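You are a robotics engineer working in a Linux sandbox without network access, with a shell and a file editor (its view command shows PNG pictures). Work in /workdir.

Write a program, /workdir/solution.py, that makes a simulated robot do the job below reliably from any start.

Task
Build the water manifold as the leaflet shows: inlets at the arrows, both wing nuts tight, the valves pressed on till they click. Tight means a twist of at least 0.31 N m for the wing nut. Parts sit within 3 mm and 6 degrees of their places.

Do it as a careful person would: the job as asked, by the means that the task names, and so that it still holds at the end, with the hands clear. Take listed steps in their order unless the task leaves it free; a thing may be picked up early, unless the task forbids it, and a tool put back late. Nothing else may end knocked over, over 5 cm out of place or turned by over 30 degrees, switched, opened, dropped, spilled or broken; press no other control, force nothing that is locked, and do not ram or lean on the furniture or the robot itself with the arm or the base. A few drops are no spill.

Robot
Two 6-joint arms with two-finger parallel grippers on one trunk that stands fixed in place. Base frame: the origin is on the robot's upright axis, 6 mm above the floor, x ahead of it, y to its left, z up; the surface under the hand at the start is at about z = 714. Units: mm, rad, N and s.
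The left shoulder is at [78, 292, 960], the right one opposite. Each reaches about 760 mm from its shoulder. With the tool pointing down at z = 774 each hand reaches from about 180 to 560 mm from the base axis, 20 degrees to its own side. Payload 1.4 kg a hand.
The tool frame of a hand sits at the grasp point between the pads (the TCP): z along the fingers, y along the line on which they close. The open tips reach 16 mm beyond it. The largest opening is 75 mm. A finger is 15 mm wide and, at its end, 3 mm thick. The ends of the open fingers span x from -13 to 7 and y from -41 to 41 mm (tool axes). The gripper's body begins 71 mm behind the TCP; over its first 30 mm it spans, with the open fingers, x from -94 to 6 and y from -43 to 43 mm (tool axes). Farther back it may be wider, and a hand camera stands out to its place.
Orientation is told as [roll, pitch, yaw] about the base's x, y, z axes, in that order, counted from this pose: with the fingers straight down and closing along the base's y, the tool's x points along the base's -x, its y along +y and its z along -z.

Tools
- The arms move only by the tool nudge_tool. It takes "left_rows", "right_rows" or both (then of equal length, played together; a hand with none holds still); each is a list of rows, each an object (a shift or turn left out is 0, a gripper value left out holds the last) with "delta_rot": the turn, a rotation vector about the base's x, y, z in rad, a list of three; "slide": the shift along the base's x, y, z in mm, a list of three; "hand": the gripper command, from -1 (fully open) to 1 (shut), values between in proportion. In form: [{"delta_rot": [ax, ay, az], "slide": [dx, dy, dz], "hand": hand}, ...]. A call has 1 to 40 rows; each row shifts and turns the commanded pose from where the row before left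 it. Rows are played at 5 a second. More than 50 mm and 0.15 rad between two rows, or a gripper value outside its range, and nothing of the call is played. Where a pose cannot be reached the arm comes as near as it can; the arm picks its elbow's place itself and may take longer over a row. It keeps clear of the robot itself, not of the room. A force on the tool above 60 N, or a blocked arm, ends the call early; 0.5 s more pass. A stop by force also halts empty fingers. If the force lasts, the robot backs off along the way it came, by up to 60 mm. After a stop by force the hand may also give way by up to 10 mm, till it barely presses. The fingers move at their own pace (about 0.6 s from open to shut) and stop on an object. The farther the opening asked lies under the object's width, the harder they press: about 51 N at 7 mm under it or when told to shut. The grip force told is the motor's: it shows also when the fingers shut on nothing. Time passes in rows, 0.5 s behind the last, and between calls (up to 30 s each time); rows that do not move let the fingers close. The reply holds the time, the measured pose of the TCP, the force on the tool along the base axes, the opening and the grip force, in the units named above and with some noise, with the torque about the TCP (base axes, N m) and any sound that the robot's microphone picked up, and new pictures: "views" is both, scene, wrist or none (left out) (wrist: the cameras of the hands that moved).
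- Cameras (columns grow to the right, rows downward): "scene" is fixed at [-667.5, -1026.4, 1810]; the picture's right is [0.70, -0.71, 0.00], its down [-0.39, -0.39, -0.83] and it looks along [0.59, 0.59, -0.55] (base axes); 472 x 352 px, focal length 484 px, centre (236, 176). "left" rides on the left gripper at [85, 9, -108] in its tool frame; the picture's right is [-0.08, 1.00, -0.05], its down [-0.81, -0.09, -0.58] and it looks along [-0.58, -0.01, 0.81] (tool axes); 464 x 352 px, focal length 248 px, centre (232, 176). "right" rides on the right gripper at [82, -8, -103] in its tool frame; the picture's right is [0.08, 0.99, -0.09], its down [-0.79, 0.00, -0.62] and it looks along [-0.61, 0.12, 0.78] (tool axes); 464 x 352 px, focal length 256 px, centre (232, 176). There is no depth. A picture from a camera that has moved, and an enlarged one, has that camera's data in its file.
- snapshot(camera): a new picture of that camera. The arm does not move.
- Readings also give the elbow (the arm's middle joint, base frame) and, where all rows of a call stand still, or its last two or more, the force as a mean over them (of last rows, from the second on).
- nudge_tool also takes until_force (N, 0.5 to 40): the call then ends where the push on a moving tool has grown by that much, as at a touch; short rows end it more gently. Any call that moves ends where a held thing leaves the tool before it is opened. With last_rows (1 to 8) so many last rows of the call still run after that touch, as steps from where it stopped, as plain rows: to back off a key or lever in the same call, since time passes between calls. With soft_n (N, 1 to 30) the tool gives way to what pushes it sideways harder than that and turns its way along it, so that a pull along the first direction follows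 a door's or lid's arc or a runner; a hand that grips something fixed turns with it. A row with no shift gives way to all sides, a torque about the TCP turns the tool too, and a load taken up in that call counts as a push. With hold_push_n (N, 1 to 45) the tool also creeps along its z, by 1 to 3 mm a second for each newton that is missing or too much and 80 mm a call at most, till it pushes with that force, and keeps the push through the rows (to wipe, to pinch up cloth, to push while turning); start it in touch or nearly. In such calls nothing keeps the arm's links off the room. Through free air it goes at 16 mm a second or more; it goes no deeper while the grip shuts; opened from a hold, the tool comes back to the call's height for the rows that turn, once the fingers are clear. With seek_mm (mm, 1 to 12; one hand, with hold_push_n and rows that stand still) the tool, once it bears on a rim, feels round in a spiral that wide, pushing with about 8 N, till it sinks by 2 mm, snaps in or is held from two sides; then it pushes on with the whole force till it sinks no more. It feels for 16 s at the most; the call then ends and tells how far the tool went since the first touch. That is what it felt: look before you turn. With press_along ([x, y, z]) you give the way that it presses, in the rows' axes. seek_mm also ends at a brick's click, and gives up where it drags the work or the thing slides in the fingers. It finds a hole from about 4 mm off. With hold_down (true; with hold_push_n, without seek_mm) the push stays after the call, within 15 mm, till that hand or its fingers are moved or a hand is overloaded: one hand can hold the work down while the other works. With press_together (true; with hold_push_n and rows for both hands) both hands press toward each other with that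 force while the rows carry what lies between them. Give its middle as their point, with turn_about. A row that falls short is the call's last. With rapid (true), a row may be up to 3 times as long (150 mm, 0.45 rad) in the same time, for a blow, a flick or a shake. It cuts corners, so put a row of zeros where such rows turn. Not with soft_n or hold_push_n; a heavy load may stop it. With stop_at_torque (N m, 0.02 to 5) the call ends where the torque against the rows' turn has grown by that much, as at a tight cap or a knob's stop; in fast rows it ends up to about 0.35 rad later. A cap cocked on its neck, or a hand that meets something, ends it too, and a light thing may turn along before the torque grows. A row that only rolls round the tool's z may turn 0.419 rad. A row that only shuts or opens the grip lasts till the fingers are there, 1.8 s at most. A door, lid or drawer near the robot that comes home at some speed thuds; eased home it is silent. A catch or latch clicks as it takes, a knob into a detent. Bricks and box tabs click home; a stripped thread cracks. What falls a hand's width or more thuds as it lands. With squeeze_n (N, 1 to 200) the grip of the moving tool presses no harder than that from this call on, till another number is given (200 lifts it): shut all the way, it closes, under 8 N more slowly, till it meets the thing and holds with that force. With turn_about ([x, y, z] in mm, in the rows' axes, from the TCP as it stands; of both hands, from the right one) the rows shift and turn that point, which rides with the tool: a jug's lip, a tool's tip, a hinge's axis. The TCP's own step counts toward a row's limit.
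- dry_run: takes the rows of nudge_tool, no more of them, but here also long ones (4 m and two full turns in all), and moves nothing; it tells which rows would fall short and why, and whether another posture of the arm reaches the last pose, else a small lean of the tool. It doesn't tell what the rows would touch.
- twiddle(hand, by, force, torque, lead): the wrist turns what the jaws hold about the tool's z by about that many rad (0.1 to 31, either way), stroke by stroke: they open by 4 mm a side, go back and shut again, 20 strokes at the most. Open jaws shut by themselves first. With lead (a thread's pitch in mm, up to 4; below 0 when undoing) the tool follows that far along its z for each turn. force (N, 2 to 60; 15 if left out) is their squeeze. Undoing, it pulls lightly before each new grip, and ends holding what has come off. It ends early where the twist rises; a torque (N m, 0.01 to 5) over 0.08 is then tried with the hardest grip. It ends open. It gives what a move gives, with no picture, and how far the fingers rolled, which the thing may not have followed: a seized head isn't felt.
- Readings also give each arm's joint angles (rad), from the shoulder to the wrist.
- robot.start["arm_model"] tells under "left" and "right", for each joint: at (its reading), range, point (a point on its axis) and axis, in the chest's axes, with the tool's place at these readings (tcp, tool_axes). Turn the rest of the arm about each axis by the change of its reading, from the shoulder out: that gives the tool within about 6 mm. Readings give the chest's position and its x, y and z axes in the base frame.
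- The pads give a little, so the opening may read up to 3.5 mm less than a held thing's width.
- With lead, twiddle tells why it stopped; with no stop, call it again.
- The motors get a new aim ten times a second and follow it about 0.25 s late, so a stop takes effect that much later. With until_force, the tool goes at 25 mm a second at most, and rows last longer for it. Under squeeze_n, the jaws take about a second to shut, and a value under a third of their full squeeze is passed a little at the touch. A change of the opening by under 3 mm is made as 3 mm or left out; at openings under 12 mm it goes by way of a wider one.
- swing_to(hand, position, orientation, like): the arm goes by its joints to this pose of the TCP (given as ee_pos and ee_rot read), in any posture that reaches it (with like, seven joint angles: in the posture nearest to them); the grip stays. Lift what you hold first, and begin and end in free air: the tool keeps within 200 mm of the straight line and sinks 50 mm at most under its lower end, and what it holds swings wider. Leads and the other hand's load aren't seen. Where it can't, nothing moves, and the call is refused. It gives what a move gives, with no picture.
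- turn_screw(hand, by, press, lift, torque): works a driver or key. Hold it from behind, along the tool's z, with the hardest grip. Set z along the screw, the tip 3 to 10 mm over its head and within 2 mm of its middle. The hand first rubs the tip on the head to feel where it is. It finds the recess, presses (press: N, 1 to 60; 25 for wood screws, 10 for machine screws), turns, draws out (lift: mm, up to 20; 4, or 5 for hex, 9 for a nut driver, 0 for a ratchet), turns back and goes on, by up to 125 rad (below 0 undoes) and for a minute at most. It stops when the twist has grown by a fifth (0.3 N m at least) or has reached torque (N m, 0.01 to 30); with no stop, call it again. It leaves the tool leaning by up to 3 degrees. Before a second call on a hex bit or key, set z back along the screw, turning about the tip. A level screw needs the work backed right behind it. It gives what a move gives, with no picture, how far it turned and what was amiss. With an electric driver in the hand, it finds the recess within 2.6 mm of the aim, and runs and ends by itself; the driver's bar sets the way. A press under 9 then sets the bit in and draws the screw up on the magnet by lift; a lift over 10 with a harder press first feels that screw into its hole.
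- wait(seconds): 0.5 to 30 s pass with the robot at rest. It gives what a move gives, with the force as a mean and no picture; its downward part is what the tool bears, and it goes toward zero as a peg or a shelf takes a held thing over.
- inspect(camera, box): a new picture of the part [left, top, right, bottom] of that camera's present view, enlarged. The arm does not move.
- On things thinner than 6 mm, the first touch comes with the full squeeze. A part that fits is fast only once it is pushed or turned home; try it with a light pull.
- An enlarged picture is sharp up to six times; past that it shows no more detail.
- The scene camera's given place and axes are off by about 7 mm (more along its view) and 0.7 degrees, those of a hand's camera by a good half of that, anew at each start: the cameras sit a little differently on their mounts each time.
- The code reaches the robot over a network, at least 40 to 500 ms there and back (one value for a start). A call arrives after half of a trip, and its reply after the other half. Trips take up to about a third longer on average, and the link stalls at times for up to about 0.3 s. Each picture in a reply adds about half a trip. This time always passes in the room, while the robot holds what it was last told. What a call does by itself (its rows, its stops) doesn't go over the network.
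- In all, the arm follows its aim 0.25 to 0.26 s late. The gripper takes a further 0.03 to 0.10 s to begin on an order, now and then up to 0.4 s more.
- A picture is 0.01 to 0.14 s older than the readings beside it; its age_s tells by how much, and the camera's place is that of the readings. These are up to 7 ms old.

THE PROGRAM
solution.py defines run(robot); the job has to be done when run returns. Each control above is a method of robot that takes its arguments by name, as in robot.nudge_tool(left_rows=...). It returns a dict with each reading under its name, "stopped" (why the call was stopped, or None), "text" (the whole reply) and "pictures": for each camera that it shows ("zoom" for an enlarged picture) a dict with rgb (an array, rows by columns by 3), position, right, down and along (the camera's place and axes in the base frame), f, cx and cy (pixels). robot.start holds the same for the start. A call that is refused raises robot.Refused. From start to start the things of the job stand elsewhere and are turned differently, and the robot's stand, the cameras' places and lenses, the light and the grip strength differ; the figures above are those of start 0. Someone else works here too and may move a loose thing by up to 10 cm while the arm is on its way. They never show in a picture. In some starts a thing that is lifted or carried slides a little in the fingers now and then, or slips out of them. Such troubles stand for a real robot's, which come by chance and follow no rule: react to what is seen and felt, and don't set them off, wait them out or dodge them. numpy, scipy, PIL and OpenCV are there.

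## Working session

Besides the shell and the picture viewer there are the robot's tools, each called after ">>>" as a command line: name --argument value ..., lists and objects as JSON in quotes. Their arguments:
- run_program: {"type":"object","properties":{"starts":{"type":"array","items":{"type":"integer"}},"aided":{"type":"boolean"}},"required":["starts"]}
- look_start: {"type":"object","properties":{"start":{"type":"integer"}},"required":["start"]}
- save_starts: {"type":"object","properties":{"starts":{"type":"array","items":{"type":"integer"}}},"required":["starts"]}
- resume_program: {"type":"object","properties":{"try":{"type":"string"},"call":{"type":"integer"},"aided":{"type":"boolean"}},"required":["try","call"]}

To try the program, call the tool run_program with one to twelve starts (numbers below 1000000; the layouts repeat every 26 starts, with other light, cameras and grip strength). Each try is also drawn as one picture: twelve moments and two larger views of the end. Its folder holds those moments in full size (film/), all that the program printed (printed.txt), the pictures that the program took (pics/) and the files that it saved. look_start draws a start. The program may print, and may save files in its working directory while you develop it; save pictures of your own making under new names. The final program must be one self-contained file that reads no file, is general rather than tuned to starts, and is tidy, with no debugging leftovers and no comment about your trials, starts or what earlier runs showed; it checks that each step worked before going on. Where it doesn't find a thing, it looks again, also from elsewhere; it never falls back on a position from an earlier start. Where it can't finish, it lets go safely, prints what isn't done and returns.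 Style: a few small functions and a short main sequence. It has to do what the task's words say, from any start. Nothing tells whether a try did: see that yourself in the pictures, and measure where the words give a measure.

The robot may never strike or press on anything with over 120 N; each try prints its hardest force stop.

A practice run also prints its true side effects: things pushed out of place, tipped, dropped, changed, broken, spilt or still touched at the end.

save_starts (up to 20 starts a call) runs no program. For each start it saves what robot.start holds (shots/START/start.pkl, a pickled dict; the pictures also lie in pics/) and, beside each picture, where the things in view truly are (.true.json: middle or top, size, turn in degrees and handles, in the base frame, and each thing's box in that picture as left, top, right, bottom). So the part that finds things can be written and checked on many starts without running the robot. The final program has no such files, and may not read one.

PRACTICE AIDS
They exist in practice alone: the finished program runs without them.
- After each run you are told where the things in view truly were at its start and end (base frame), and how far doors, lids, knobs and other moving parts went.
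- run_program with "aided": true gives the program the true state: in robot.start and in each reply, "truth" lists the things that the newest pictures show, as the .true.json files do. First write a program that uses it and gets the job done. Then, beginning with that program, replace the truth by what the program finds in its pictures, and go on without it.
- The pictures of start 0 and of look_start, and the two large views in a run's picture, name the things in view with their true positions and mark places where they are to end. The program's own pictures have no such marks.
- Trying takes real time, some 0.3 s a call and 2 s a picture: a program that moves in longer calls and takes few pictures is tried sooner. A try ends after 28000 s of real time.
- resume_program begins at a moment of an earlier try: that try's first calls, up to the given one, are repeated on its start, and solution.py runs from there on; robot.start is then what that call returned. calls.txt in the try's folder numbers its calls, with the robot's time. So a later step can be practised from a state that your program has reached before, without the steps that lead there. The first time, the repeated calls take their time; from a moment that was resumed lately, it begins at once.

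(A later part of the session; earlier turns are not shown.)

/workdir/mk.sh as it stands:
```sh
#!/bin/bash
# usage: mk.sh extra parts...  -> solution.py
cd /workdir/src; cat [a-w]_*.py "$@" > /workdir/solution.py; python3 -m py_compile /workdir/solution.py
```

```bash
cd /workdir && cat src/d_arm.py src/g_job.py; cat src/x_dbg.py src/x_full.py
```

```text
# ---------------------------------------------------------------- the arms

SIDES = {"left": 1, "right": -1}
WRIST = np.array([-44.0, 0, -166])
UPPER_ARM, FOREARM, CRANK, WRIST_LINK = 264.0, 252.2, 0.2405, 74.5
LOWEST = np.array([-2.0, -1.2, 0.50, -1.46, -1.40, -1.98])
HIGHEST = np.array([2.0, 1.9, 2.90, 1.48, 1.40, 1.98])
FRICTION = np.array([[12, 27, 17, 15, 14, 15], [10, 23, 13, 12, 15, 14]]) / 1000    # rad of lag, going down and up
STIFFNESS = np.array([80, 80, 80, 10, 10, 10]) * 1000    # N mm / rad
BACKLASH = np.array([0.0034, 0.0015, 0.0004, 0.0011, 0.0022, 0.0017])


def joints_at(T):
    """The six joint angles that put the TCP at T (one pose or a stack of them, seen from the shoulder)."""
    x, z = T[..., :3, 0], T[..., :3, 2]
    wrist = T[..., :3, 3] + T[..., :3, :3] @ WRIST
    ahead = unit(wrist * [1, 1, 0])
    across = np.cross(Z, ahead)
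    link = np.arctan2(np.vecdot(z, ahead), z[..., 2]) % (2 * np.pi)
    out, up = np.vecdot(wrist, ahead) - 20 - WRIST_LINK * np.sin(link), wrist[..., 2] - WRIST_LINK * np.cos(link)
    bend = np.arccos(np.clip((out ** 2 + up ** 2 - UPPER_ARM ** 2 - FOREARM ** 2) / (2 * UPPER_ARM * FOREARM), -1, 1))
    shoulder = np.arctan2(out, up) - np.arctan2(FOREARM * np.sin(bend), UPPER_ARM + FOREARM * np.cos(bend))
    pivot = unit(np.cross(across, z))
    return np.stack([np.arctan2(ahead[..., 1], ahead[..., 0]), shoulder, bend + CRANK, link - shoulder - bend - CRANK,
                     np.arcsin(np.clip(np.vecdot(z, across), -1, 1)),
                     np.arctan2(np.vecdot(x, np.cross(z, pivot)), np.vecdot(x, pivot))], -1)


def tool_at(q):
    """The pose of the TCP at the joint angles q, seen from the shoulder."""
    ahead, across = np.array([[np.cos(q[0]), np.sin(q[0]), 0], [-np.sin(q[0]), np.cos(q[0]), 0]])
    upper, fore, link = (np.sin(a) * ahead + np.cos(a) * Z for a in (q[1], q[1] + q[2] - CRANK, q[1:4].sum()))
    z, pivot = np.cos(q[4]) * link + np.sin(q[4]) * across, np.cross(across, link)
    x = np.cos(q[5]) * pivot + np.sin(q[5]) * np.cross(z, pivot)
    axes = np.c_[x, np.cross(z, x), z]
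    return pose(20 * ahead + UPPER_ARM * upper + FOREARM * fore + WRIST_LINK * link - axes @ WRIST, axes)


def compliance(q, tip):
    """How far the joints' commands must lead for each N and N mm with which the point tip of the tool is to bear."""
    return np.array([between(tool_at(q) @ tip, tool_at(q + step) @ tip) for step in np.eye(6) / 1e5]).T * 1e5 / STIFFNESS


def sag(q):
    """What the arm's weight bends into its joints, unseen by the motors."""
    lean = np.cos(q[4]) * np.sin(q[1:4].sum())
    return 0.004 * np.array([0, np.sin(q[1]), np.sin(q[1] + q[2] - CRANK), lean + np.tanh(20 * lean) / 2, 0, 0])


def arc(start, goal, lift=0.0):
    """A path between two sets of joint angles, on which the shoulder rises by lift (rad)."""
    count = int(max(np.abs((goal - start) / [0.07, 0.07, 0.09, 0.12, 0.12, 0.12]).max(), 1) + lift / 0.025) + 1
    share = np.arange(1, count + 1)[:, None] / count
    return start + (goal - start) * (3 - 2 * share) * share ** 2 - lift * np.sin(np.pi * share) * np.eye(6)[1]


class Arm:
    """One arm with its camera. Its poses are in the job's frame, corrected by every sight of the backboard."""

    def __init__(self, robot, side):
        self.robot, self.side, self.origin = robot, side, np.array([60, 300 * SIDES[side], 960])
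        self.shoulder, self.errors, self.slack, self.motors = pose(self.origin), np.zeros(15), 0, None
        self.doubt = np.diag(np.repeat([50, 0.012, 0.1, 0.015, 0.05, 0.006], [3, 2, 1, 3, 3, 3]) ** 2)
        self.friction, self.lead, self.load, self.shunned, self.news = FRICTION.copy(), FRICTION, 0, [], ""
        self.read(robot.start)
        self.aim = self.reading
        picture = robot.start["pictures"][side]
        axes = Rotation.from_matrix(np.c_[picture["right"], picture["down"], picture["along"]]).as_matrix()
        self.lens = View(picture, np.eye(4))
        self.mount = inv(self.reading) @ pose(picture["position"] - self.origin, axes)

    def read(self, reply):
        self.reply, self.opening = reply, reply[self.side + "_opening"]
        self.force, self.torque = (np.array(reply[self.side + key]) for key in ("_contact_force", "_ft_torque"))
        turn = Rotation.from_euler("xyz", reply[self.side + "_ee_rot"]).as_matrix()
        self.reading = pose(reply[self.side + "_ee_pos"] - self.origin, turn @ DOWN)
        motors = joints_at(self.reading)
        step = motors - (motors if self.motors is None else self.motors)
        self.motors, self.slack = motors, np.clip(self.slack - step, -BACKLASH, BACKLASH)
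        drift = (np.abs(step).max() + 0.05) * (5e-7 + 0.0025 * self.errors[6:12] @ self.errors[6:12])
        self.doubt[6:12, 6:12] += np.diag(drift * np.repeat([1, 4], 3))

    def joints_with(self, errors):
        return self.motors + errors[6:12] + sag(self.motors) + self.slack

    def camera_with(self, errors):
        tool = moved(self.shoulder, errors[:6]) @ tool_at(self.joints_with(errors))
        return tool @ pose(turn=errors[12:]) @ self.mount

    base = property(lambda self: moved(self.shoulder, self.errors[:6]))
    q = property(lambda self: self.joints_with(self.errors))
    tool = property(lambda self: self.base @ tool_at(self.q))
    camera = property(lambda self: self.camera_with(self.errors))

    def joints(self, T):
        return joints_at(inv(self.base) @ T)

    def leeway(self, tools):
        """How far (rad) the joints stay from their ends, and the hand from the robot's body, at each tool pose."""
        tools = inv(self.base) @ tools
        q, camera, body = joints_at(tools) - self.errors[6:12], tools @ (103, 0, -126, 1), tools @ (-44, 0, -85, 1)
        room = [np.hypot(np.maximum(p[:, 0] - 69, 0), p[:, 2] + 140) - r for p, r in ((camera, 60), (body, 115))]
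        room += [np.hypot(camera[:, 0], camera[:, 1]) - 100, 200 * (1.15 + SIDES[self.side] * q[:, 0])]
        return np.c_[q - LOWEST, HIGHEST - q, np.transpose(room) / 200].min(1)

    def learn(self, true, seen, information):
        """Kalman update of the arm's errors, from a thing's true pose and the one at which it was seen."""
        camera, before, noise = true @ inv(seen) @ self.camera, self.errors, np.linalg.inv(information)
        noise += np.diag(np.repeat([0.1, 0.001], 3) ** 2)
        for _ in range(3):
            back = inv(self.camera) @ true
            J = np.array([between(true, self.camera_with(self.errors + step) @ back) for step in np.eye(15) / 1e5]).T * 1e5
            gain = self.doubt @ J.T @ np.linalg.inv(J @ self.doubt @ J.T + noise)
            self.errors = before + gain @ (between(true, camera @ back) + J @ (self.errors - before))
        self.doubt = self.doubt - gain @ J @ self.doubt

    def play(self, aims, hand=None, **options):
        """Send the commanded pose through aims. Tells whether all rows were played."""
        rows, stride = [], 3 if options.get("rapid") else 1
        for aim in aims:
            step = between(self.aim, aim)
            count = int(max(np.linalg.norm(step[:3]) / 48, np.linalg.norm(step[3:]) / 0.145) / stride) + 1
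            rows += [{"slide": (step[:3] / count).tolist(), "delta_rot": (step[3:] / count).tolist()}] * count
            self.aim = aim
        if hand is not None:
            rows[0] = dict(rows[0], hand=hand)
        for first in range(0, len(rows), 40):
            self.read(self.robot.nudge_tool(**{self.side + "_rows": rows[first:first + 40]}, **options))
            self.news = self.reply["text"]
            if self.reply["stopped"] or "out of reach" in self.news:
                self.relax()
                if "left the tool" in self.news:
                    raise Slipped
                return False
        return True

    def relax(self):
        """Command the very pose that the motors have reached."""
        position, orientation, like = (self.reply[self.side + key] for key in ("_ee_pos", "_ee_rot", "_joint angles"))
        self.aim = self.reading
        with contextlib.suppress(self.robot.Refused):
            self.read(self.robot.swing_to(hand=self.side, position=position, orientation=orientation, like=like))

    def drive(self, path, learn=True, **options):
        """Follow a path of joint angles to a gentle stop, each joint commanded ahead by what it needs to get moving."""
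        before, aims, way = self.q, [], np.zeros(6)
        passed, (last, end) = before, [before, *path][-2:]
        for q in [*path[:-1], *(last + share * (end - last) for share in (0.6, 0.87, 1, 1))]:
            going = np.abs(q - passed) > 0.0008
            way, passed = np.where(going, np.sign(q - passed), way), np.where(going, q, passed)
            own = (way > 0) * 1, range(6)
            lift = self.load * compliance(q, np.eye(4))[2] if self.load else 0
            aims.append(tool_at(q + way * self.lead[own] + lift - self.errors[6:12] - sag(q)))
        done = self.play(aims, **options)
        if done and learn:
            lag, went, usual = self.lead[own] + way * (end - self.q), way * (self.q - before) > 0.001, self.friction[own]
            self.friction[own] += 0.15 * went * (np.clip(lag, 0.6 * FRICTION[own], 1.5 * FRICTION[own]) - usual)
            self.lead = np.where(way == 0, self.lead, 0.9 * self.friction)
            self.lead[own] = np.clip(lag + 0.07 * usual * np.abs(way) * ~went, np.where(went, 0.7, 0.9) * usual, 1.5 * usual)
        return done

    def line(self, goal, pace=30, **options):
        """Go straight to a pose, pace mm a row."""
        start = self.tool
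        step = between(start, goal)
        count = int(max(np.linalg.norm(step[:3]) / pace, np.linalg.norm(step[3:]) / (0.004 * pace))) + 1
        return self.drive(self.joints(np.array([moved(start, step * (i + 1) / count) for i in range(count)])), **options)

    def move(self, goal):
        return self.drive(arc(self.q, goal))

    def descend(self, goal, within):
        """Come down to within so many mm of a pose; where the joints stick or slip too much, rise and try again."""
        for attempt in range(4):
            if attempt == 2:
                self.relax()
            if attempt:
                self.line(raised(goal, 12), 6)
            self.line(goal, 4)
            if gap(self.tool, goal)[0] < within + 0.3 * attempt:
                return True
        return False

    def bear(self, T, point, loads, **options):
        """With the tool at the pose T, bear on a point with one load after another (N and N mm)."""
        q, turn = self.joints(T), np.kron(np.eye(2), self.base[:3, :3])
        return self.drive(q + loads @ turn @ compliance(q, inv(T) @ pose(point)), learn=False, **options)

    def set_jaws(self, opening, **options):
        if abs(opening - self.opening) > 2:
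            self.load = 0
            self.play([self.aim], hand=float(np.clip(1 - opening / 37.5, -1, 1)), **options)

    def picture(self, point=None, span=None):
        """The camera's view; with a point, the part of it that shows span mm around that point, enlarged."""
        if point is None:
            return View(self.robot.snapshot(camera=self.side)["pictures"][self.side], self.camera)
        point, size = carry(inv(self.camera), point), self.lens.size
        part = size * np.clip(span * self.lens.f / max(point[2], 1) / size[1], 1 / 6, 1)
        corner = np.clip(self.lens.project(point) - part / 2, 0, size - part)
        reply = self.robot.inspect(camera=self.side, box=[*map(float, corner), *map(float, corner + part)])
        return View(reply["pictures"]["zoom"], self.camera)


# ---------------------------------------------------------------- keeping track of the parts

LOOKOUTS = [(-20, -270), (90, -300), (-20, 270), (90, 300), (-120, 330), (0, 460), (200, 330), (-150, 120), (0, 0),
            (-150, -120), (-120, -330), (0, -460), (200, -330)]


class Job:
    """The arms, and where everything is known to be."""

    def __init__(self, robot):
        self.arms, self.parts, self.leaflet = [Arm(robot, side) for side in SIDES], kit(), None
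        self.busy, self.lost = None, {}

    def placed(self, but=None):
        return [(part.shape, part.T) for part in self.parts if part.T is not None and part is not but]

    def relief(self, but=None):
        return Relief([BOARD, self.leaflet, *self.placed(but)])

    def lose(self, part, T):
        part.T, part.astray, self.lost[part] = None, near_board(T[:3, 3], 55), T[:2, 3]

    def look(self, arm, things):
        """A new view of the things, by which the arm gets its bearings from the backboard or else from a fitted bar."""
        view, bars = arm.picture(), [(part.shape, part.T) for part in self.parts if part.fitted and "bar" in part.name]
        any(orient(arm, view, landmark, [BOARD, *things]) for landmark in [BOARD, *bars])
        return view

    def use(self, arm):
        """Get the other arm out of this one's way, and start this one afresh from where it stands."""
        if self.busy not in (None, arm):
            self.travel(self.busy, parked(self.busy))
            arm.relax()
        self.busy = arm

    def travel(self, arm, goal, part=None, grasp=None):
        """Go to the joint angles goal over everything in the way, perhaps with a part in the hand."""
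        self.use(arm)
        points, relief = hand_points(round(arm.opening)), self.relief(part)
        if part is not None:
            points = np.vstack([points, carry(inv(grasp), part.shape.points[::7])])

        def room(path):
            tools = np.array([arm.base @ tool_at(q) for q in path])
            return np.c_[relief.clearance(tools, points, 20), 200 * arm.leeway(tools)]

        def climb(q):
            tools = np.array([raised(arm.base @ tool_at(q), height) for height in range(0, 120, 12)])
            enough = (room(arm.joints(tools))[:, 0] > 20) | np.r_[arm.leeway(tools[1:]) < 0, True]
            return [q, *arm.joints(tools[1:enough.argmax() + 1])]

        for least in (0, 0.25):
            up, down = climb(arm.q), climb(goal)[::-1]
            needed = np.minimum(20, room([up[-1], down[0]]).min(0) - 2)
            over = max((arc(up[-1], down[0], lift) for lift in np.arange(least, 0.75, 0.05)),
                       key=lambda path: min((room(path) - needed).min(), 0))
            if arm.drive([*up[1:], *over, *down[1:]]):
                return True
        arm.shunned.append(goal)
        return False


def find_leaflet(job, arm):
    """Where the leaflet stands behind the backboard."""
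    arm.move(lookout(arm, (170, 0, 0), 480, 0, 35))
    view, sheet = arm.picture(), leaflet()
    orient(arm, view)
    hand = [(gripper(arm.opening, margin=2), arm.tool)]
    fits = [fit([view], sheet, pose((x, y, -10)), hand, (15, 0.03), (12, 8, 4, 2))[:2]
            for x in (150, 180) for y in range(-200, 201, 25)]
    job.leaflet = sheet, max(fits, key=lambda f: merit(view, sheet, *f, hand))[0]


def visible(view, part, T, others):
    """The share of the part, at the pose T, that the view shows."""
    points, eye = carry(T, part.shape.points[::7]), view.camera[:3, 3]
    depth, _ = first_hit(others, eye, unit(points - eye))
    return np.mean(view.shows(view.project(points)) & (depth > np.linalg.norm(points - eye, axis=1) - 2))


def refit(view, part, T, others, turns, least=None):
    """The pose near T at which the view shows the part, or None. One of the turns is believed if it fits far better."""
    middle, scale = carry(T, part.middle), 7 / np.sqrt(part.size)
    coarse, fine = view.shrunk(1.5 * scale, middle), view.shrunk(min(3 * scale, 2), middle)
    best, fits = T, []
    for _ in range(3):
        before, guesses = best, [slide(coarse, part.shape, best @ turn, 14, others, 2) for turn in turns]
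        for start, _ in [(best, 0), *sorted(guesses, key=lambda g: -merit(coarse, part.shape, *g, others))[:3]]:
            rough = fit([coarse], part.shape, start, others, (3, 0.1), (5, 3, 2))[0]
            seen, share, _ = fit([fine], part.shape, rough, others, (3, 0.1), (4, 3, 2))
            trust = 1 - min(gap(T, seen)[1] / 40, 0.15)
            fits.append((trust * merit(fine, part.shape, seen, share, others), seen, share))
        _, best, share = max(fits, key=lambda f: f[0])
        if not 0.55 < share < 0.88 or max(gap(before, best)) < 5:
            break
    return best if share > (least or 0.8 * part.share) else None


def examine(job, arm, part, T, turns, least=None):
    """Take a close look at a part that should be at T. Returns its pose, or None if it isn't there."""
    view = arm.picture(carry(T, part.middle), 1.6 * part.size)
    return refit(view, part, T, [(gripper(arm.opening), arm.tool), BOARD, *job.placed(part)], turns, least)


def grounded(part, T):
    """The pose T, moved onto the table or the job board if it is nearly there."""
    points = carry(T, part.shape.points)
    height = (points[:, 2] - floor_at(points)).min()
    return raised(T, -height) if abs(height) < 4 else T


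def take_stock(job, arm):
    """Forget the loose parts that are no longer where the camera should see them, and look for all that are missing."""
    view = job.look(arm, job.placed())
    hand = gripper(arm.opening, margin=2), arm.tool
    for part in job.parts:
        if part.T is not None and not part.fitted:
            others = [hand, BOARD, *job.placed(part)]
            if visible(view, part, part.T, others) > 0.8 and refit(view, part, part.T, others, [np.eye(4)]) is None:
                part.T = None
    for name in ("red bar", "blue bar", "red valve", "blue valve", "strap", "wing nut"):
        tried = []
        while missing := [part for part in job.parts if part.name == name and part.T is None]:
            part, others = max(missing, key=lambda part: part.astray), [hand, BOARD, job.leaflet, *job.placed()]
            fresh = [s for s in spots(view, part, others) if all(np.linalg.norm(s - t) > 5 for t in tried)]
            if not fresh or len(tried) > 4:
                break
            tried.append(fresh[0])
            close = arm.picture(on_level(view, fresh[0], 10), 60 + 1.3 * part.size)
            T, share = search(close, part, view.rays(fresh[0]), others)
            if share > part.share and visible(close, part, T, others) > 0.7:
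                part.T = grounded(part, T)


def look_at(job, x, y, yaw=0):
    arm = min(job.arms, key=lambda arm: np.linalg.norm(arm.base[:2, 3] - (x, y)) - 60 * (arm is job.busy))
    job.travel(arm, lookout(arm, (x, y, 0), 360 - abs(yaw), yaw))
    take_stock(job, arm)


def survey(job, enough):
    """Look for the parts just lost where they were last, then all over the table until enough() are found."""
    while job.lost:
        part, place = job.lost.popitem()
        for yaw in (0, 60, -60):
            if part.T is None:
                look_at(job, *place, yaw)
    for yaw, place in itertools.product((0, -60, 60), LOOKOUTS):
        if enough():
            return
        look_at(job, *place, yaw)


# ---- development hooks
import sys; sys.path.insert(0,'/workdir/dev')
from dbg import *
RB=[None]; NP=[0]
def show(T): return None if T is None else '[%s]'%' '.join('%.1f'%x for x in np.r_[T[:3,3],Rotation.from_matrix(T[:3,:3]).as_euler('xyz',degrees=True)])
def diff(A,B): return None if B is None else '[%s]'%' '.join('%.1f'%x for x in between(A,B)*[1,1,1,57.3,57.3,57.3])
def say(*a): note('#%d t%.0f'%(RB[0].n,RB[0].t),*a)
def overlay(view,items,others,name):
    im=((view.rgb/255.)**.7*255).astype(np.uint8)
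    for sh,T in items:
        idx,px,nm,ch=outline(view,sh,T,others)
        if not len(idx): continue
        off,tr=nearest_edges(view,px,nm,ch,3)
        for p,o,t in zip(px,off,tr): cv2.circle(im,tuple(np.round(p*16).astype(int)),10,(0,255,0) if abs(o)<1.5 and t>0.2 else (255,0,255),-1,cv2.LINE_AA,4)
    NP[0]+=1; cv2.putText(im,'%d %s'%(RB[0].n,name),(3,12),0,0.45,(255,255,0),1); os.makedirs('o',exist_ok=True); cv2.imwrite('o/%04d_%04d.jpg'%(RB[0].n,NP[0]),im[...,::-1])
def hook(name,after):
    f=globals()[name]
    def g(*a,**k):
        r=f(*a,**k); after(r,*a,**k); return r
    globals()[name]=g
def vkeep(view,part,T,others,**k): keep('v%04d'%RB[0].n,dict(rgb=view.rgb,f=view.f,cx=view.centre[0]+.5,cy=view.centre[1]+.5,camera=view.camera,part=part.name,T=T,tool=others[0][1],opening=JOB[0].busy.opening,placed=[(p.name,p.T) for p in JOB[0].parts if p.T is not None and p is not part],**k))
def _search(r,view,part,ray,others):
    say('search',part.name,show(r[0]),'%.2f vis %.2f'%(r[1],visible(view,part,r[0],others))); overlay(view,[(part.shape,r[0])],others,'search %s %.2f'%(part.name,r[1])); vkeep(view,part,r[0],others,ray=ray)
def _refit(r,view,part,T,others,turns,least=None):
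    R=T if r is None else r; q=fit([view.shrunk(21/np.sqrt(part.size),carry(R,part.middle))],part.shape,R,others,(3,.1),(2,))[1]
    if sys._getframe(2).f_code.co_name!='take_stock' or r is None: say('refit',part.name,show(r),'d',diff(T,r),'%.2f'%q); overlay(view,[(part.shape,R)],others,'refit %s %.2f'%(part.name,q)); vkeep(view,part,T,others)
hook('search',_search); hook('refit',_refit)
hook('orient',lambda r,arm,view,lm=BOARD,others=():(r or lm is not BOARD or say('sight failed'),(r or lm is BOARD) and overlay(view,[lm],[(gripper(arm.opening),arm.tool),*[o for o in others if o[0] is not lm[0]]],'board %s'%r)))
_learn=Arm.learn
CAL=[]
def learn(self,true,seen,inf): say('sight' if true[2,3]==0 else 'BYBAR',self.side,diff(true,seen)); CAL.append(dict(n=RB[0].n,side=self.side,motors=self.motors,slack=self.slack,camera=inv(seen)@self.camera,inf=inf,mount=self.mount.copy(),base=self.base,errors=self.errors,load=self.load,joints=self.reply[self.side+'_joint angles'])); _learn(self,true,seen,inf)
Arm.learn=learn
JOB=[None]
def checkpoint(job,name):
    arms=[{k:v for k,v in a.__dict__.items() if k not in('robot','lens')}|dict(lens=dict(rgb=a.lens.rgb,f=a.lens.f,cx=a.lens.centre[0]+.5,cy=a.lens.centre[1]+.5)) for a in job.arms]
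    keep('cp_'+name,dict(arms=arms,parts=[(p.T,p.fitted) for p in job.parts],leaflet=job.leaflet[1],busy=job.arms.index(job.busy),n=RB[0].n))
def restore(rb,path):
    d=pickle.load(open(path,'rb')); job=Job.__new__(Job); job.parts=kit(); job.arms=[]
    for a in d['arms']: A=Arm.__new__(Arm); A.__dict__.update(a,robot=rb,lens=View(a['lens'],np.eye(4))); job.arms.append(A)
    for p,(T,f) in zip(job.parts,d['parts'] if '/037' not in path else d['parts'][1::-1]+d['parts'][2:]): p.T,p.fitted=T,f
    job.leaflet=leaflet(),d['leaflet']; job.busy=job.arms[d['busy']]; job.lost={}; rb.n=d['n']; JOB[0]=job; return job
REC=[]
_play=Arm.play
def play(self,aims,hand=None,**o):
    r=_play(self,aims,hand,**o); REC.append(dict(n=RB[0].n,side=self.side,cmd=joints_at(self.aim),q=self.motors,F=self.force,M=np.array(self.reply[self.side+'_ft_torque']),ok=r,tool=self.tool,o=o))
    return r
Arm.play=play
def jac(q):
    T=tool_at(q); return np.array([between(T,tool_at(q+d)) for d in np.eye(6)*1e-5]).T*1e5
def state(arm,tag,ref=None):
    M=np.array(arm.reply[arm.side+'_ft_torque']); say(tag,show(arm.tool) if ref is None else diff(ref,arm.tool),'F',arm.force,'M',M,'lag',(joints_at(arm.aim)-arm.motors)*1000//1,'tau',jac(arm.motors).T@np.r_[arm.force/1000,M],'o',arm.opening)
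_read=Arm.read
def read(self,reply):
    _read(self,reply); ex=[l for l in reply['text'].split('\n') if l and not l.startswith(('t:','left_','right_','chest','right joints','left joints','stops so far'))]
    if ex and RB[0].n: say('TEXT',' | '.join(ex).replace('; the commanded pose is now the measured one','').replace(', approached as far as the arm can','')[:300],[k for k in reply if 'sound' in k])
Arm.read=read

hook('take',lambda h,job,plan:say('take',plan.part.name,h and (h.arm.side,show(h.grasp),float(h.width),h.arm.opening,show(h.arm.tool))))
hook('best_push',lambda r,job,p,k:say('PUSH',p.name,show(p.T),show(r[1][0]),show(r[1][2])))
hook('insert',lambda r,hold,seat:say('insert',r,diff(seat,hold.T)))
hook('faces_right',lambda r,hold,seat:say('faces',r,hold.arm.opening,diff(seat,hold.T)))
hook('press_home',lambda r,hold:say('press',r,show(hold.T)))
hook('sight_nut',lambda r,job,arm,nut:0)
hook('stroke',lambda r,arm,hub,yaw,tw:say('stroke %.0f>%.0f'%(yaw,r[0]),r[1],arm.opening,'z %.1f'%[p for p in JOB[0].parts if p.name=='wing nut' and p.T is not None and gap(p.T,hub)[0]<20][0].T[2,3]))
hook('get_bearings',lambda r,job:(say('found',[(p.name,show(p.T)) for p in job.parts]),checkpoint(job,'0')))
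hook('install',lambda p,job,name:(say('FITTED',name),checkpoint(job,str(sum(p.fitted for p in job.parts)))))
def mhook(cls,name,after):
    f=getattr(cls,name)
    def g(*a,**k):
        r=f(*a,**k); after(r,*a,**k); return r
    setattr(cls,name,g)
mhook(Arm,'descend',lambda r,a,g,w:r or say('descend failed',diff(g,a.tool)))
mhook(Hold,'lower',lambda r,h,place,w:say('lower',diff(place,h.T),h.arm.force))
mhook(Hold,'wiggle',lambda r,h:say('wiggle',show(h.T)))
mhook(Plan,'destination',lambda r,pl,*a:say('dest',show(pl.places[r]),r-pl.seats,'%.1f'%pl.left[r]))
mhook(Plan,'cost',lambda r,pl:say('plan',pl.part.name,show(pl.part.T),'%.2f'%r))
mhook(Arm,'bear',lambda r,a,T,p,l,**o:l[:,2].min()<-20 and say('bear',l[:,2].min(),diff(T,a.tool),a.force,a.opening))
print=lambda *a:say('PRINT' if 'built' in a[0] else 'CRASH',*a)
_run=run; _Job=Job.__init__
def _init(self,robot): JOB[0]=self; _Job(self,robot)
Job.__init__=_init
def run(robot):
    RB[0]=Log(robot)
    try: _run(RB[0]); say('END')
    except Exception as e:
        import traceback; say('CRASH',repr(e),'' if isinstance(e,Trouble) else traceback.format_exc()[-700:])
    keep('rec',REC); keep('cal',CAL)
```

```bash
cd /workdir && cat src/c_fit.py src/e_see.py src/f_plan.py
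```

```text
# ---------------------------------------------------------------- fitting shapes to pictures

class View:
    """A picture with its camera's pose and its colour gradients."""

    def __init__(self, picture, camera):
        self.rgb, self.camera = picture["rgb"], camera
        self.f, self.centre = picture["f"], np.array([picture["cx"], picture["cy"]]) - 0.5
        self.size = np.array(self.rgb.shape[1::-1])
        smooth = cv2.GaussianBlur(self.rgb.astype(np.float32) + 25, (0, 0), 0.8)
        self.tones = cv2.transform(np.log(smooth), TONE_AXES)
        smooth = smooth ** 2
        around = cv2.blur(cv2.blur(smooth, (21, 21)), (21, 21)) * 2
        self.slopes = [cv2.transform(cv2.Sobel(smooth, -1, dx, 1 - dx, scale=1 / 8) / around, TONE_AXES)
                       for dx in (1, 0)]

    def shrunk(self, scale, point):
        """The same view with no more than scale pixels to a mm at the point."""
        k = min(1.0, scale * carry(inv(self.camera), point)[2] / self.f)
        (cx, cy), rgb = (self.centre + 0.5) * k, cv2.resize(self.rgb, None, fx=k, fy=k, interpolation=cv2.INTER_AREA)
        return View({"rgb": rgb, "f": self.f * k, "cx": cx, "cy": cy}, self.camera)

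    def project(self, points):
        local = carry(inv(self.camera), points)
        return self.centre + self.f * local[..., :2] / np.maximum(local[..., 2:], 1)

    def rays(self, pixels):
        flat = (np.asarray(pixels, float) - self.centre) / self.f
        return unit(np.concatenate([flat, np.ones_like(flat[..., :1])], -1)) @ self.camera[:3, :3].T

    def shows(self, pixels, margin=3):
        return ((pixels > margin) & (pixels < self.size - 1 - margin)).all(-1)

    def edge_strength(self, pixels, normals, change):
        """Contrast across the normals (n, 2) at the pixels (n, k, 2), where it suits the expected change of tone."""
        gx, gy = (sample(slope, pixels) for slope in self.slopes)
        nx, ny = normals[:, None, :1], normals[:, None, 1:]
        across, along = gx * nx + gy * ny, gy * nx - gx * ny
        size = np.sqrt(np.vecdot(across, across)) + 1e-6
        suits = np.nan_to_num(np.vecdot(across, change[:, None]) / size, nan=1)
        return np.maximum(size - 0.7 * np.sqrt(np.vecdot(along, along)), 0) * np.clip((suits + 0.1) / 0.6, 0, 1)


def sample(image, pixels):
    return cv2.remap(image, pixels.astype(np.float32), None, cv2.INTER_LINEAR)


def first_hit(scene, eye, rays):
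    depths, materials = zip(*[shape.hit(T, eye, rays) for shape, T in scene])
    return np.min(depths, 0), np.choose(np.argmin(depths, 0), materials)


def outline(view, shape, T, others=()):
    """Edge points of the shape that the view shows with different materials on their two sides."""
    eye, scene = view.camera[:3, 3], [(shape, T), *others]
    sight = carry(inv(T), eye) - shape.points
    front1, front2 = (shape.face1 * sight).sum(1) > 0, (shape.face2 * sight).sum(1) > 0
    crease = front1 & front2 & ((shape.face1 * shape.face2).sum(1) < 0.8)
    index = np.flatnonzero((front1 != front2) | crease)
    index = index[view.shows(view.project(carry(T, shape.points[index])))]
    points = carry(T, shape.points[index])
    pixels, distance = view.project(points), np.linalg.norm(points - eye, axis=1)
    along = view.project(points + 0.1 * shape.tangents[index] @ T[:3, :3].T) - pixels
    normals = unit(along[:, ::-1] * [1, -1])
    depth, material = first_hit(scene, eye, view.rays(np.vstack([pixels + k * normals for k in (-1.2, 0, 1.2)])))
    depth, material = depth.reshape(3, -1), material.reshape(3, -1)
    material[np.isin(material, (STEEL, MIRROR)) & (depth > distance + 4)] = FAR_STEEL
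    keep = (material[0] != material[2]) & (depth[1] > distance - 0.6) & (depth.min(0) > distance - 12)
    keep &= (material != VAGUE).all(0) & (np.linalg.norm(along, axis=1) > 0.02 * view.f / distance)
    return index[keep], pixels[keep], normals[keep], unit(TONES[material[2, keep]] - TONES[material[0, keep]])


def nearest_edges(view, pixels, normals, change, reach):
    """Offset along each normal to the most likely edge, and how far that edge can be trusted."""
    steps = np.arange(-np.ceil(reach) - 1, np.ceil(reach) + 2)
    strength = view.edge_strength(pixels[:, None] + steps[:, None] * normals[:, None], normals, change)
    inner = strength[:, 1:-1]
    peaks = np.where((inner >= strength[:, :-2]) & (inner >= strength[:, 2:]), inner, 0)
    rows, best = np.arange(len(pixels)), np.argmax(np.sqrt(peaks) * np.exp(-0.5 * (steps[1:-1] / reach) ** 2), 1)
    a, b, c = (strength[rows, best + k] for k in range(3))
    offset = steps[best + 1] + np.clip(0.5 * (a - c) / np.minimum(a - 2 * b + c, -1e-6), -0.5, 0.5)
    return offset, np.clip((peaks[rows, best] - 0.012) / 0.05, 0, 1)


def fit(views, shape, T, others=(), spread=(10, 0.1), reaches=(8, 5, 3, 2), known=None):
    """Refine the pose T so that the shape's outline lies on the edges in the views.

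    Returns the pose, the share of the outline that met an edge, and the pose's information matrix.
    """
    start = T
    known = np.diag(np.repeat(np.array(spread, float) ** -2, 3)) if known is None else known
    for reach in reaches:
        found = []
        for view in views:
            index, pixels, normals, change = outline(view, shape, T, others)
            if len(index):
                offset, trust = nearest_edges(view, pixels, normals, change, reach)
                found.append((view, shape.points[index], normals, (pixels * normals).sum(1) + offset, trust))
        if not found:
            return T, 0.0, known
        trust = np.concatenate([f[4] for f in found])
        for scale in (reach, reach / 2, reach / 3, reach / 3):
            error, jacobian = map(np.concatenate, zip(*[edge_errors(T, *f[:4]) for f in found]))
            weight = 0.2 * trust / (1 + (error / scale) ** 2) ** 2
            information = jacobian.T * weight @ jacobian + known
            T = moved(T, np.linalg.solve(information, jacobian.T * weight @ error + known @ between(T, start)))
    return T, float(np.mean(np.sqrt(trust) * (np.abs(error) < 1.2))), information


def edge_errors(T, view, points, normals, seen):
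    """Pixel errors across the edges, and how a step of the pose T changes them."""
    points = carry(T, points)
    local = carry(inv(view.camera), points)
    flat = (local[:, :2] / local[:, 2:] * normals).sum(1)
    slope = np.c_[normals, -flat] * view.f / local[:, 2:] @ view.camera[:3, :3].T
    return seen - view.f * flat - normals @ view.centre, np.c_[slope, np.cross(points - T[:3, 3], slope)]


def slide(view, shape, T, reach, others=(), step=1):
    """Shift T across the view by up to reach pixels to where its outline meets most edges."""
    index, pixels, normals, change = outline(view, shape, T, others)
    if len(index) < 10:
        return T, 0.0
    every = len(index) // 300 + 1
    shifts = np.mgrid[-reach:reach + 1:step, -reach:reach + 1:step].reshape(2, -1).T
    strength = view.edge_strength(pixels[::every, None] + shifts, normals[::every], change[::every])
    score = np.sqrt(np.minimum(strength, 0.1) / 0.1).mean(0)
    depth = carry(inv(view.camera), carry(T, shape.points[index]))[:, 2].mean()
    return pose(view.camera[:3, :2] @ shifts[score.argmax()] * depth / view.f) @ T, float(score.max())


# ---------------------------------------------------------------- finding things

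PARKED = np.array([0.5, -0.45, 1.95, 1.3, 0, 0])
SIGHT = unit(np.array([0, -0.3, 1]))    # the middle of what a camera sees past the fingers, in its own axes


def patches(mask, least):
    """The middles of the mask's patches of at least so many pixels, largest first."""
    _, _, stats, middles = cv2.connectedComponentsWithStats(mask.astype(np.uint8))
    return [middles[i] for i in 1 + np.argsort(-stats[1:, 4]) if stats[i, 4] >= least]


def on_level(view, pixel, z):
    eye, ray = view.camera[:3, 3], view.rays(pixel)
    return eye + ray * (z - eye[2]) / ray[..., 2:]


def lookout(arm, target, distance, yaw=0, lean=-15):
    """Joint angles from which the camera sees the target, with the tool turned as nearly as it can as asked."""
    turns = sorted(itertools.product(range(-120, 121, 15), range(-15, 61, 5)),
                   key=lambda t: abs(t[0] - yaw) + 3 * abs(t[1] - lean))
    tools = pose(target) @ np.array([leaning(*t) for t in turns]) @ pose(-carry(arm.mount, SIGHT * distance))
    return arm.joints(tools[np.argmax(np.minimum(arm.leeway(tools), 0.05))])


def mount_by_fingers(arm, view):
    """The camera's place on the tool as the open fingers in the view tell it, or None."""
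    fingers = gripper(arm.opening, FINGER, 0)
    tool = view.camera @ inv(arm.mount)
    tool, share, _ = fit([view], fingers, slide(view, fingers, tool, 20)[0], spread=(6, 0.0001))
    return inv(tool) @ view.camera if share > 0.6 else None


def board_in(arm, view):
    """The pose of the backboard in a view, or None. Any two blue patches may be the ends of its COLD label."""
    hand, fits, eye = [(gripper(arm.opening, margin=4), arm.tool)], [], view.camera[:3, 3]
    ends = [on_level(view, pixel, 750) - eye for pixel in patches(view.tones[..., 2] > 0.45, 40)[:6]]
    for a, b in itertools.permutations(ends, 2):
        scale = 96 / np.linalg.norm(b - a)
        if 0.7 < scale < 1.4:
            guess = pose(eye + scale * (a + b) / 2, Z * np.arctan2(a[0] - b[0], b[1] - a[1])) @ pose((78, 0, -16))
            fits.append(fit([view], BOARD[0], guess, hand, (30, 0.1), (12, 10, 8, 5, 3, 2)))
    T, share, _ = max(fits, key=lambda f: f[1], default=(None, 0, None))
    return T if share > 0.6 else None


def orient(arm, view, landmark=BOARD, things=()):
    """Correct the arm's idea of where it is, and the view's, by a landmark among other things. Tells whether it showed."""
    shape, true = landmark
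    others = [(gripper(arm.opening, margin=2), arm.tool), *(thing for thing in things if thing[0] is not shape)]
    for reach in (0, 30):
        T, _ = slide(view, shape, true, reach, others, 2)
        T, share, information = fit([view], shape, T, others, (20, 0.05), (4 + reach / 3, 4, 3, 2))
        if share > 0.65 and merit(view, shape, T, share, others) > 40:
            arm.learn(true, T, information)
            view.camera = arm.camera
            return True
    return False


def parked(arm):
    return PARKED * [SIDES[arm.side], 1, 1, 1, 1, 1]


def find_board(arm):
    """Find the backboard, and by it and by the fingers how the arm and its camera truly stand."""
    side, mounts = SIDES[arm.side], []

    def look(*where):
        arm.move(lookout(arm, *where))
        view = arm.picture()
        mounts.extend(mount for mount in [mount_by_fingers(arm, view)] if mount is not None)
        arm.mount[:3, 3] = np.median(mounts or [arm.mount], 0)[:3, 3]
        view.camera = arm.camera
        return view

    for x, y in ((400, 0), (480, 0), (320, 0), (420, 200), (420, -200)):
        T = board_in(arm, look((x, y, 750), 400, -30 * side, 5))
        if T is not None:
            break
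    else:
        raise Trouble("the backboard was not found")
    level = pose(T[:3, 3], Z * np.arctan2(T[1, 0], T[0, 0]))
    arm.shoulder = inv(level) @ arm.shoulder
    arm.learn(np.eye(4), inv(level) @ T, np.diag(np.repeat([3, 0.02], 3) ** -2))
    for distance, yaw, lean in ((300, -30, 15), (260, -30, -10), (300, 50, 0), (280, -100, 20), (300, 0, 40)):
        orient(arm, look((0, 20 * side, 30), distance, yaw * side, lean))


def floor_at(points):
    return np.where((np.abs(points[..., :2]) < (130, 360)).all(-1), 0, TABLE)


def near_board(point, margin):
    return (np.abs(point[:2]) - margin < (90, 150)).all()


def spots(view, part, known):
    """Pixels where a patch of the part's colour lies and none of the known things accounts for it.

    Only a part that has gone astray near the backboard is looked for on it, too.
    """
    middle = np.array([-100, 110, 150])
    usual = (cv2.medianBlur(np.clip(view.tones * 60 + middle, 0, 255).astype(np.uint8), 51) - middle) / 60
    contrast, blue = view.tones - usual, view.tones[..., 2] > 0.3
    mask = {RED: contrast[..., 1] > 0.55, BLUE: blue, STEEL: (contrast[..., 2] > 0.17) & ~blue}[part.colour]

    def upon(grounds, mask):
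        pixels, left = np.argwhere(mask)[:, ::-1], np.zeros(mask.shape, np.uint8)
        free = (np.abs(on_level(view, pixels, 0)[:, :2] - (60, 0)) < (275, 570)).all(1)
        for shift in ((0, 0), (3, 0), (-3, 0), (0, 3), (0, -3)):
            free &= np.isin(first_hit(known, view.camera[:3, 3], view.rays(pixels + shift))[1], grounds)
        left[tuple(pixels[free, ::-1].T)] = 1
        return left

    if not part.astray:
        return patches(upon(WOOD, mask), 20)
    if part.colour != STEEL:
        return patches(upon((WOOD, WHITE, BLACK, BRASS, STEEL, MIRROR), mask), 20)
    edges = upon(WHITE, np.hypot(*view.slopes)[..., 0] > 0.06)
    return patches(upon(WOOD, mask) | cv2.morphologyEx(edges, cv2.MORPH_CLOSE, np.ones((9, 9))), 20)


def merit(view, shape, T, share, others):
    """How much more of the shape's outline meets edges than would by chance."""
    return (share - 0.4) * len(outline(view, shape, T, others)[0])


def search(view, part, ray, others):
    """The pose of the part, lying about where the ray from the camera ends, that best fits the view, and its share."""
    eye, guesses = view.camera[:3, 3], []
    point = eye + ray * (10 - eye[2]) / ray[2]
    floors, reach = ((16, 50), 24) if part.astray and near_board(point, 25) else ([floor_at(point)], 10)
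    scale = 7 / np.sqrt(part.size)
    coarse, fine = view.shrunk(scale, point), view.shrunk(min(2.5 * scale, 2), point)
    for floor, stance, yaw in itertools.product(floors, part.stances, np.arange(0, 360, 9 * scale)):
        mark = carry(stance, part.mark)
        T = pose(eye + ray * (floor + mark[2] - eye[2]) / ray[2] - mark) @ spin(Z, yaw) @ stance
        guesses.append(slide(coarse, part.shape, T, reach, others[:1], 2))
    best = [T for T, _ in sorted(guesses, key=lambda g: -g[1])[:16 * len(floors)]]
    for picture, reaches, count in ((coarse, (3, 2), 5), (fine, (5, 3, 2, 2), 1)):
        fits = [fit([picture], part.shape, T, others, (6, 0.25), reaches)[:2] for T in best]
        fits.sort(key=lambda f: -merit(picture, part.shape, *f, others))
        best = [T for T, _ in fits[:count]]
    return fits[0]


# ---------------------------------------------------------------- planning

HOVER = 45


class Relief:
    """How high things stand over the table, on a 1 mm grid."""
    CORNER, CELLS = np.array([-400, -700]), np.array([900, 1400])

    def __init__(self, things):
        self.grown = {0: np.full(self.CELLS, TABLE, np.float32)}
        solids = [carry(T, corners) for shape, T in [FIXTURES, *things] for corners in shape.corners]
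        for corners in sorted(solids, key=lambda c: c[:, 2].max()):
            cells = np.int32(np.round(corners[:, :2] - self.CORNER))
            cv2.fillConvexPoly(self.grown[0], cv2.convexHull(cells[:, ::-1].copy()), corners[:, 2].max())

    def under(self, points, margin):
        """The height of the highest thing within a margin (mm) round each point."""
        if margin not in self.grown:
            self.grown[margin] = cv2.dilate(self.grown[0], cv2.getStructuringElement(cv2.MORPH_ELLIPSE, (2 * margin + 1,) * 2))
        cells = np.clip(points[..., :2] - self.CORNER + 0.5, 0, self.CELLS - 1).astype(int)
        return self.grown[margin][cells[..., 0], cells[..., 1]]

    def clearance(self, poses, points, margin):
        """The least height of the points over the relief, at each of the poses."""
        points = points @ poses[:, :3, :3].transpose(0, 2, 1) + poses[:, None, :3, 3]
        return (points[..., 2] - self.under(points, margin)).min(1)


def raised(T, height):
    return pose(Z * height) @ T


def awkwardness(arm, relief, tools, width, grace=0):
    """A cost for each tool pose with the jaws round a width: endless where it can't be reached or hits something."""
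    cost = np.full(len(tools), np.inf)
    index = np.flatnonzero((tools[:, 2, 2] < -0.3) & (np.abs(tools[:, 2, 1]) < (0.87 if width in (BAR_WIDTH, -PLAY) else 0.5)))
    index = index[arm.leeway(raised(tools[index], HOVER)) > -grace / 50]
    leeway = arm.leeway(tools[index])
    tight, roomy = (relief.clearance(tools[index], hand_points(width + PLAY), margin) for margin in (1, 5))
    lean, reach = np.arccos(np.clip(-tools[index, 2, 2], -1, 1)), np.linalg.norm((tools[index] - arm.base)[:, :2, 3], axis=1)
    cost[index] = lean ** 2 + (reach / 600) ** 6 + 10 * np.maximum(0.12 - leeway, 0) + 2 * (roomy < 0)
    cost[index[(leeway < -grace / 50) | (tight < -grace)]] = np.inf
    for q in arm.shunned:
        cost[index] += 2 * (np.abs(arm.joints(raised(tools[index], HOVER)) - q).max(1) < 0.15)
    return cost


def overlean(part, grasps):
    """The cost of fitting the part with the hand leaning as in these grasps."""
    return (np.maximum(np.degrees(np.arccos(np.clip(-grasps[..., 2, 2], -1, 1))) - part.slant, 0) / 6) ** 2


def resting_places(part, relief, tries):
    """Free, flat spots for the part: pairs of the pose in which it is let go and that in which it comes to rest."""
    random, places, points = np.random.default_rng(tries), [], part.shape.points[::7]
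    for _ in range(tries):
        stance, tilt = part.rests[random.integers(len(part.rests))]
        x, y, yaw = random.triangular(-175, -175, 140), random.uniform(-450, 450), 10 * random.integers(36)
        T = pose((x, y, 0)) @ spin(Z, yaw) @ part.stances[stance]
        T[0, 3] += max(TABLE_EDGE + 25 - carry(T, points)[:, 0].min(), 0)
        at = carry(T, points)
        foot, level = at[:, 2] < 2, floor_at(at).min()
        if (floor_at(at[foot] + np.sign(at[foot]) * 12) == level).all():
            if (relief.under(at, 12) <= level + np.where(foot, 0, at[:, 2])).all():
                tilted = T @ spin(unit(X + random.choice((0, 0, 0.3, -0.3)) * Y), tilt)
                places.append((raised(tilted, level - carry(tilted, points)[:, 2].min()), raised(T, level)))
    return places


class Plan:
    """The least awkward way to bring a part to one of its seats, in up to four moves by either arm."""

    def __init__(self, arms, part, relief, seats, stopovers, effort):
        self.arms, self.part, self.relief, self.seats, self.origin = arms, part, relief, len(seats), len(seats + stopovers)
        pairs = [(T, T) for T in (*seats, *stopovers, part.T)] + resting_places(part, relief, 25 * effort)
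        self.places, self.rests = map(np.array, zip(*pairs))
        self.left = np.where(np.arange(len(pairs)) < self.seats, 0, np.inf)
        putting, taking = self.costs(self.places[:effort]), self.costs(self.rests[self.seats:effort])
        putting[..., :self.seats] += overlean(part, part.grasps)[:, None]
        for _ in range(4):
            self.onward = (putting + self.left[:effort]).min(2)
            self.rate(slice(self.seats, effort), taking)

    def rate(self, some, taking):
        """Work out what is left to do from some of the resting places, given the costs of taking the part there."""
        rests = self.rests[some]
        tipping = 1 - np.vecdot(rests[:, :, 2], self.places[some, :, 2])
        brink = np.clip((TABLE_EDGE + 70 - rests[:, 0, 3]) / 40, 0, 1)
        way = np.linalg.norm((rests[:, None] - self.places[:self.seats]) * (self.part.size, 0, 0, 1), axis=(2, 3)).min(1)
        risk = 2.5 + 10 * tipping + 1.5 * brink + way / 300
        self.left[some] = risk + (taking + self.onward[..., None]).min((0, 1))

    def costs(self, places, grace=0):
        """The cost of each arm's holding the part in each grasp at each of the places."""
        part = self.part
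        cost = np.zeros((len(self.arms), len(part.grasps), len(places))) + part.costs[:, None]
        for (i, arm), width in itertools.product(enumerate(self.arms), set(part.widths)):
            some = part.widths == width
            tools = (places @ part.grasps[some, None]).reshape(-1, 4, 4)
            cost[i, some] += awkwardness(arm, self.relief, tools, width, grace).reshape(some.sum(), len(places))
        return cost

    def totals(self):
        """The cost of the whole way for each arm and first grasp; those that only just fail are a last resort."""
        strict, lenient = (self.costs(levelled(self.part)[None], grace)[..., 0] for grace in (0, 1.5))
        return np.minimum(strict, lenient + 2) + self.onward

    def cost(self):
        return self.totals().min()

    def grasp(self, inertia=2):
        """The arm, grasp and width with which to take the part from where it lies, or None."""
        T = levelled(self.part)
        away = [np.abs(arm.joints(raised(T, HOVER) @ self.part.grasps) - arm.q).max(1) for arm in self.arms]
        total = self.totals() + inertia * np.minimum(away, 0.3)
        arm, index = np.unravel_index(total.argmin(), total.shape)
        if total.min() < np.inf:
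            return self.arms[arm], inv(self.part.T) @ T @ self.part.grasps[index], self.part.widths[index]

    def destination(self, arm, grasp, width):
        """The number of the place to which to bring the part in the grasp that came about; the seats come first."""
        strict, lenient = (awkwardness(arm, self.relief, self.places @ grasp, width, grace) for grace in (0, 4))
        cost = (np.minimum(strict, lenient + 3) + lenient) / 2
        cost[:self.seats] += overlean(self.part, grasp) / 2
        fresh = [i for i in np.argsort(cost)[:80] if i > self.origin and self.left[i] == np.inf]
        self.rate(fresh, self.costs(self.rests[fresh]))
        cost += np.minimum(np.abs(arm.joints(raised(self.places, HOVER) @ grasp) - arm.q).max(1), 0.25) * 4
        cost += np.r_[self.left[:self.seats], np.minimum(self.left[self.seats:], 100)]
        cost[self.origin] = 200
        return cost.argmin()


def levelled(part):
    """The part's pose; for a lying wing nut, the nearest one in which it lies with its wings level."""
    T = part.T
    if part.name != "wing nut" or T[2, 2] > 0.7:
        return T
    pitch, tips = 90 if T[2, 2] > -0.25 else 119, carry(T, 12 * Z)
    tips[2] = floor_at(tips) + WING_HEIGHT[pitch] if tips[2] < floor_at(tips) + 12 else tips[2]
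    return pose(tips, Z * np.arctan2(T[0, 2], -T[1, 2])) @ spin(X, pitch) @ spin(Z, 180 * (T[2, 1] < 0)) @ pose(-12 * Z)
```

```bash
cd /workdir && ./mk.sh x_dbg.py x_full.py && cp -r src old/src_046
```

```text
(no output)
```

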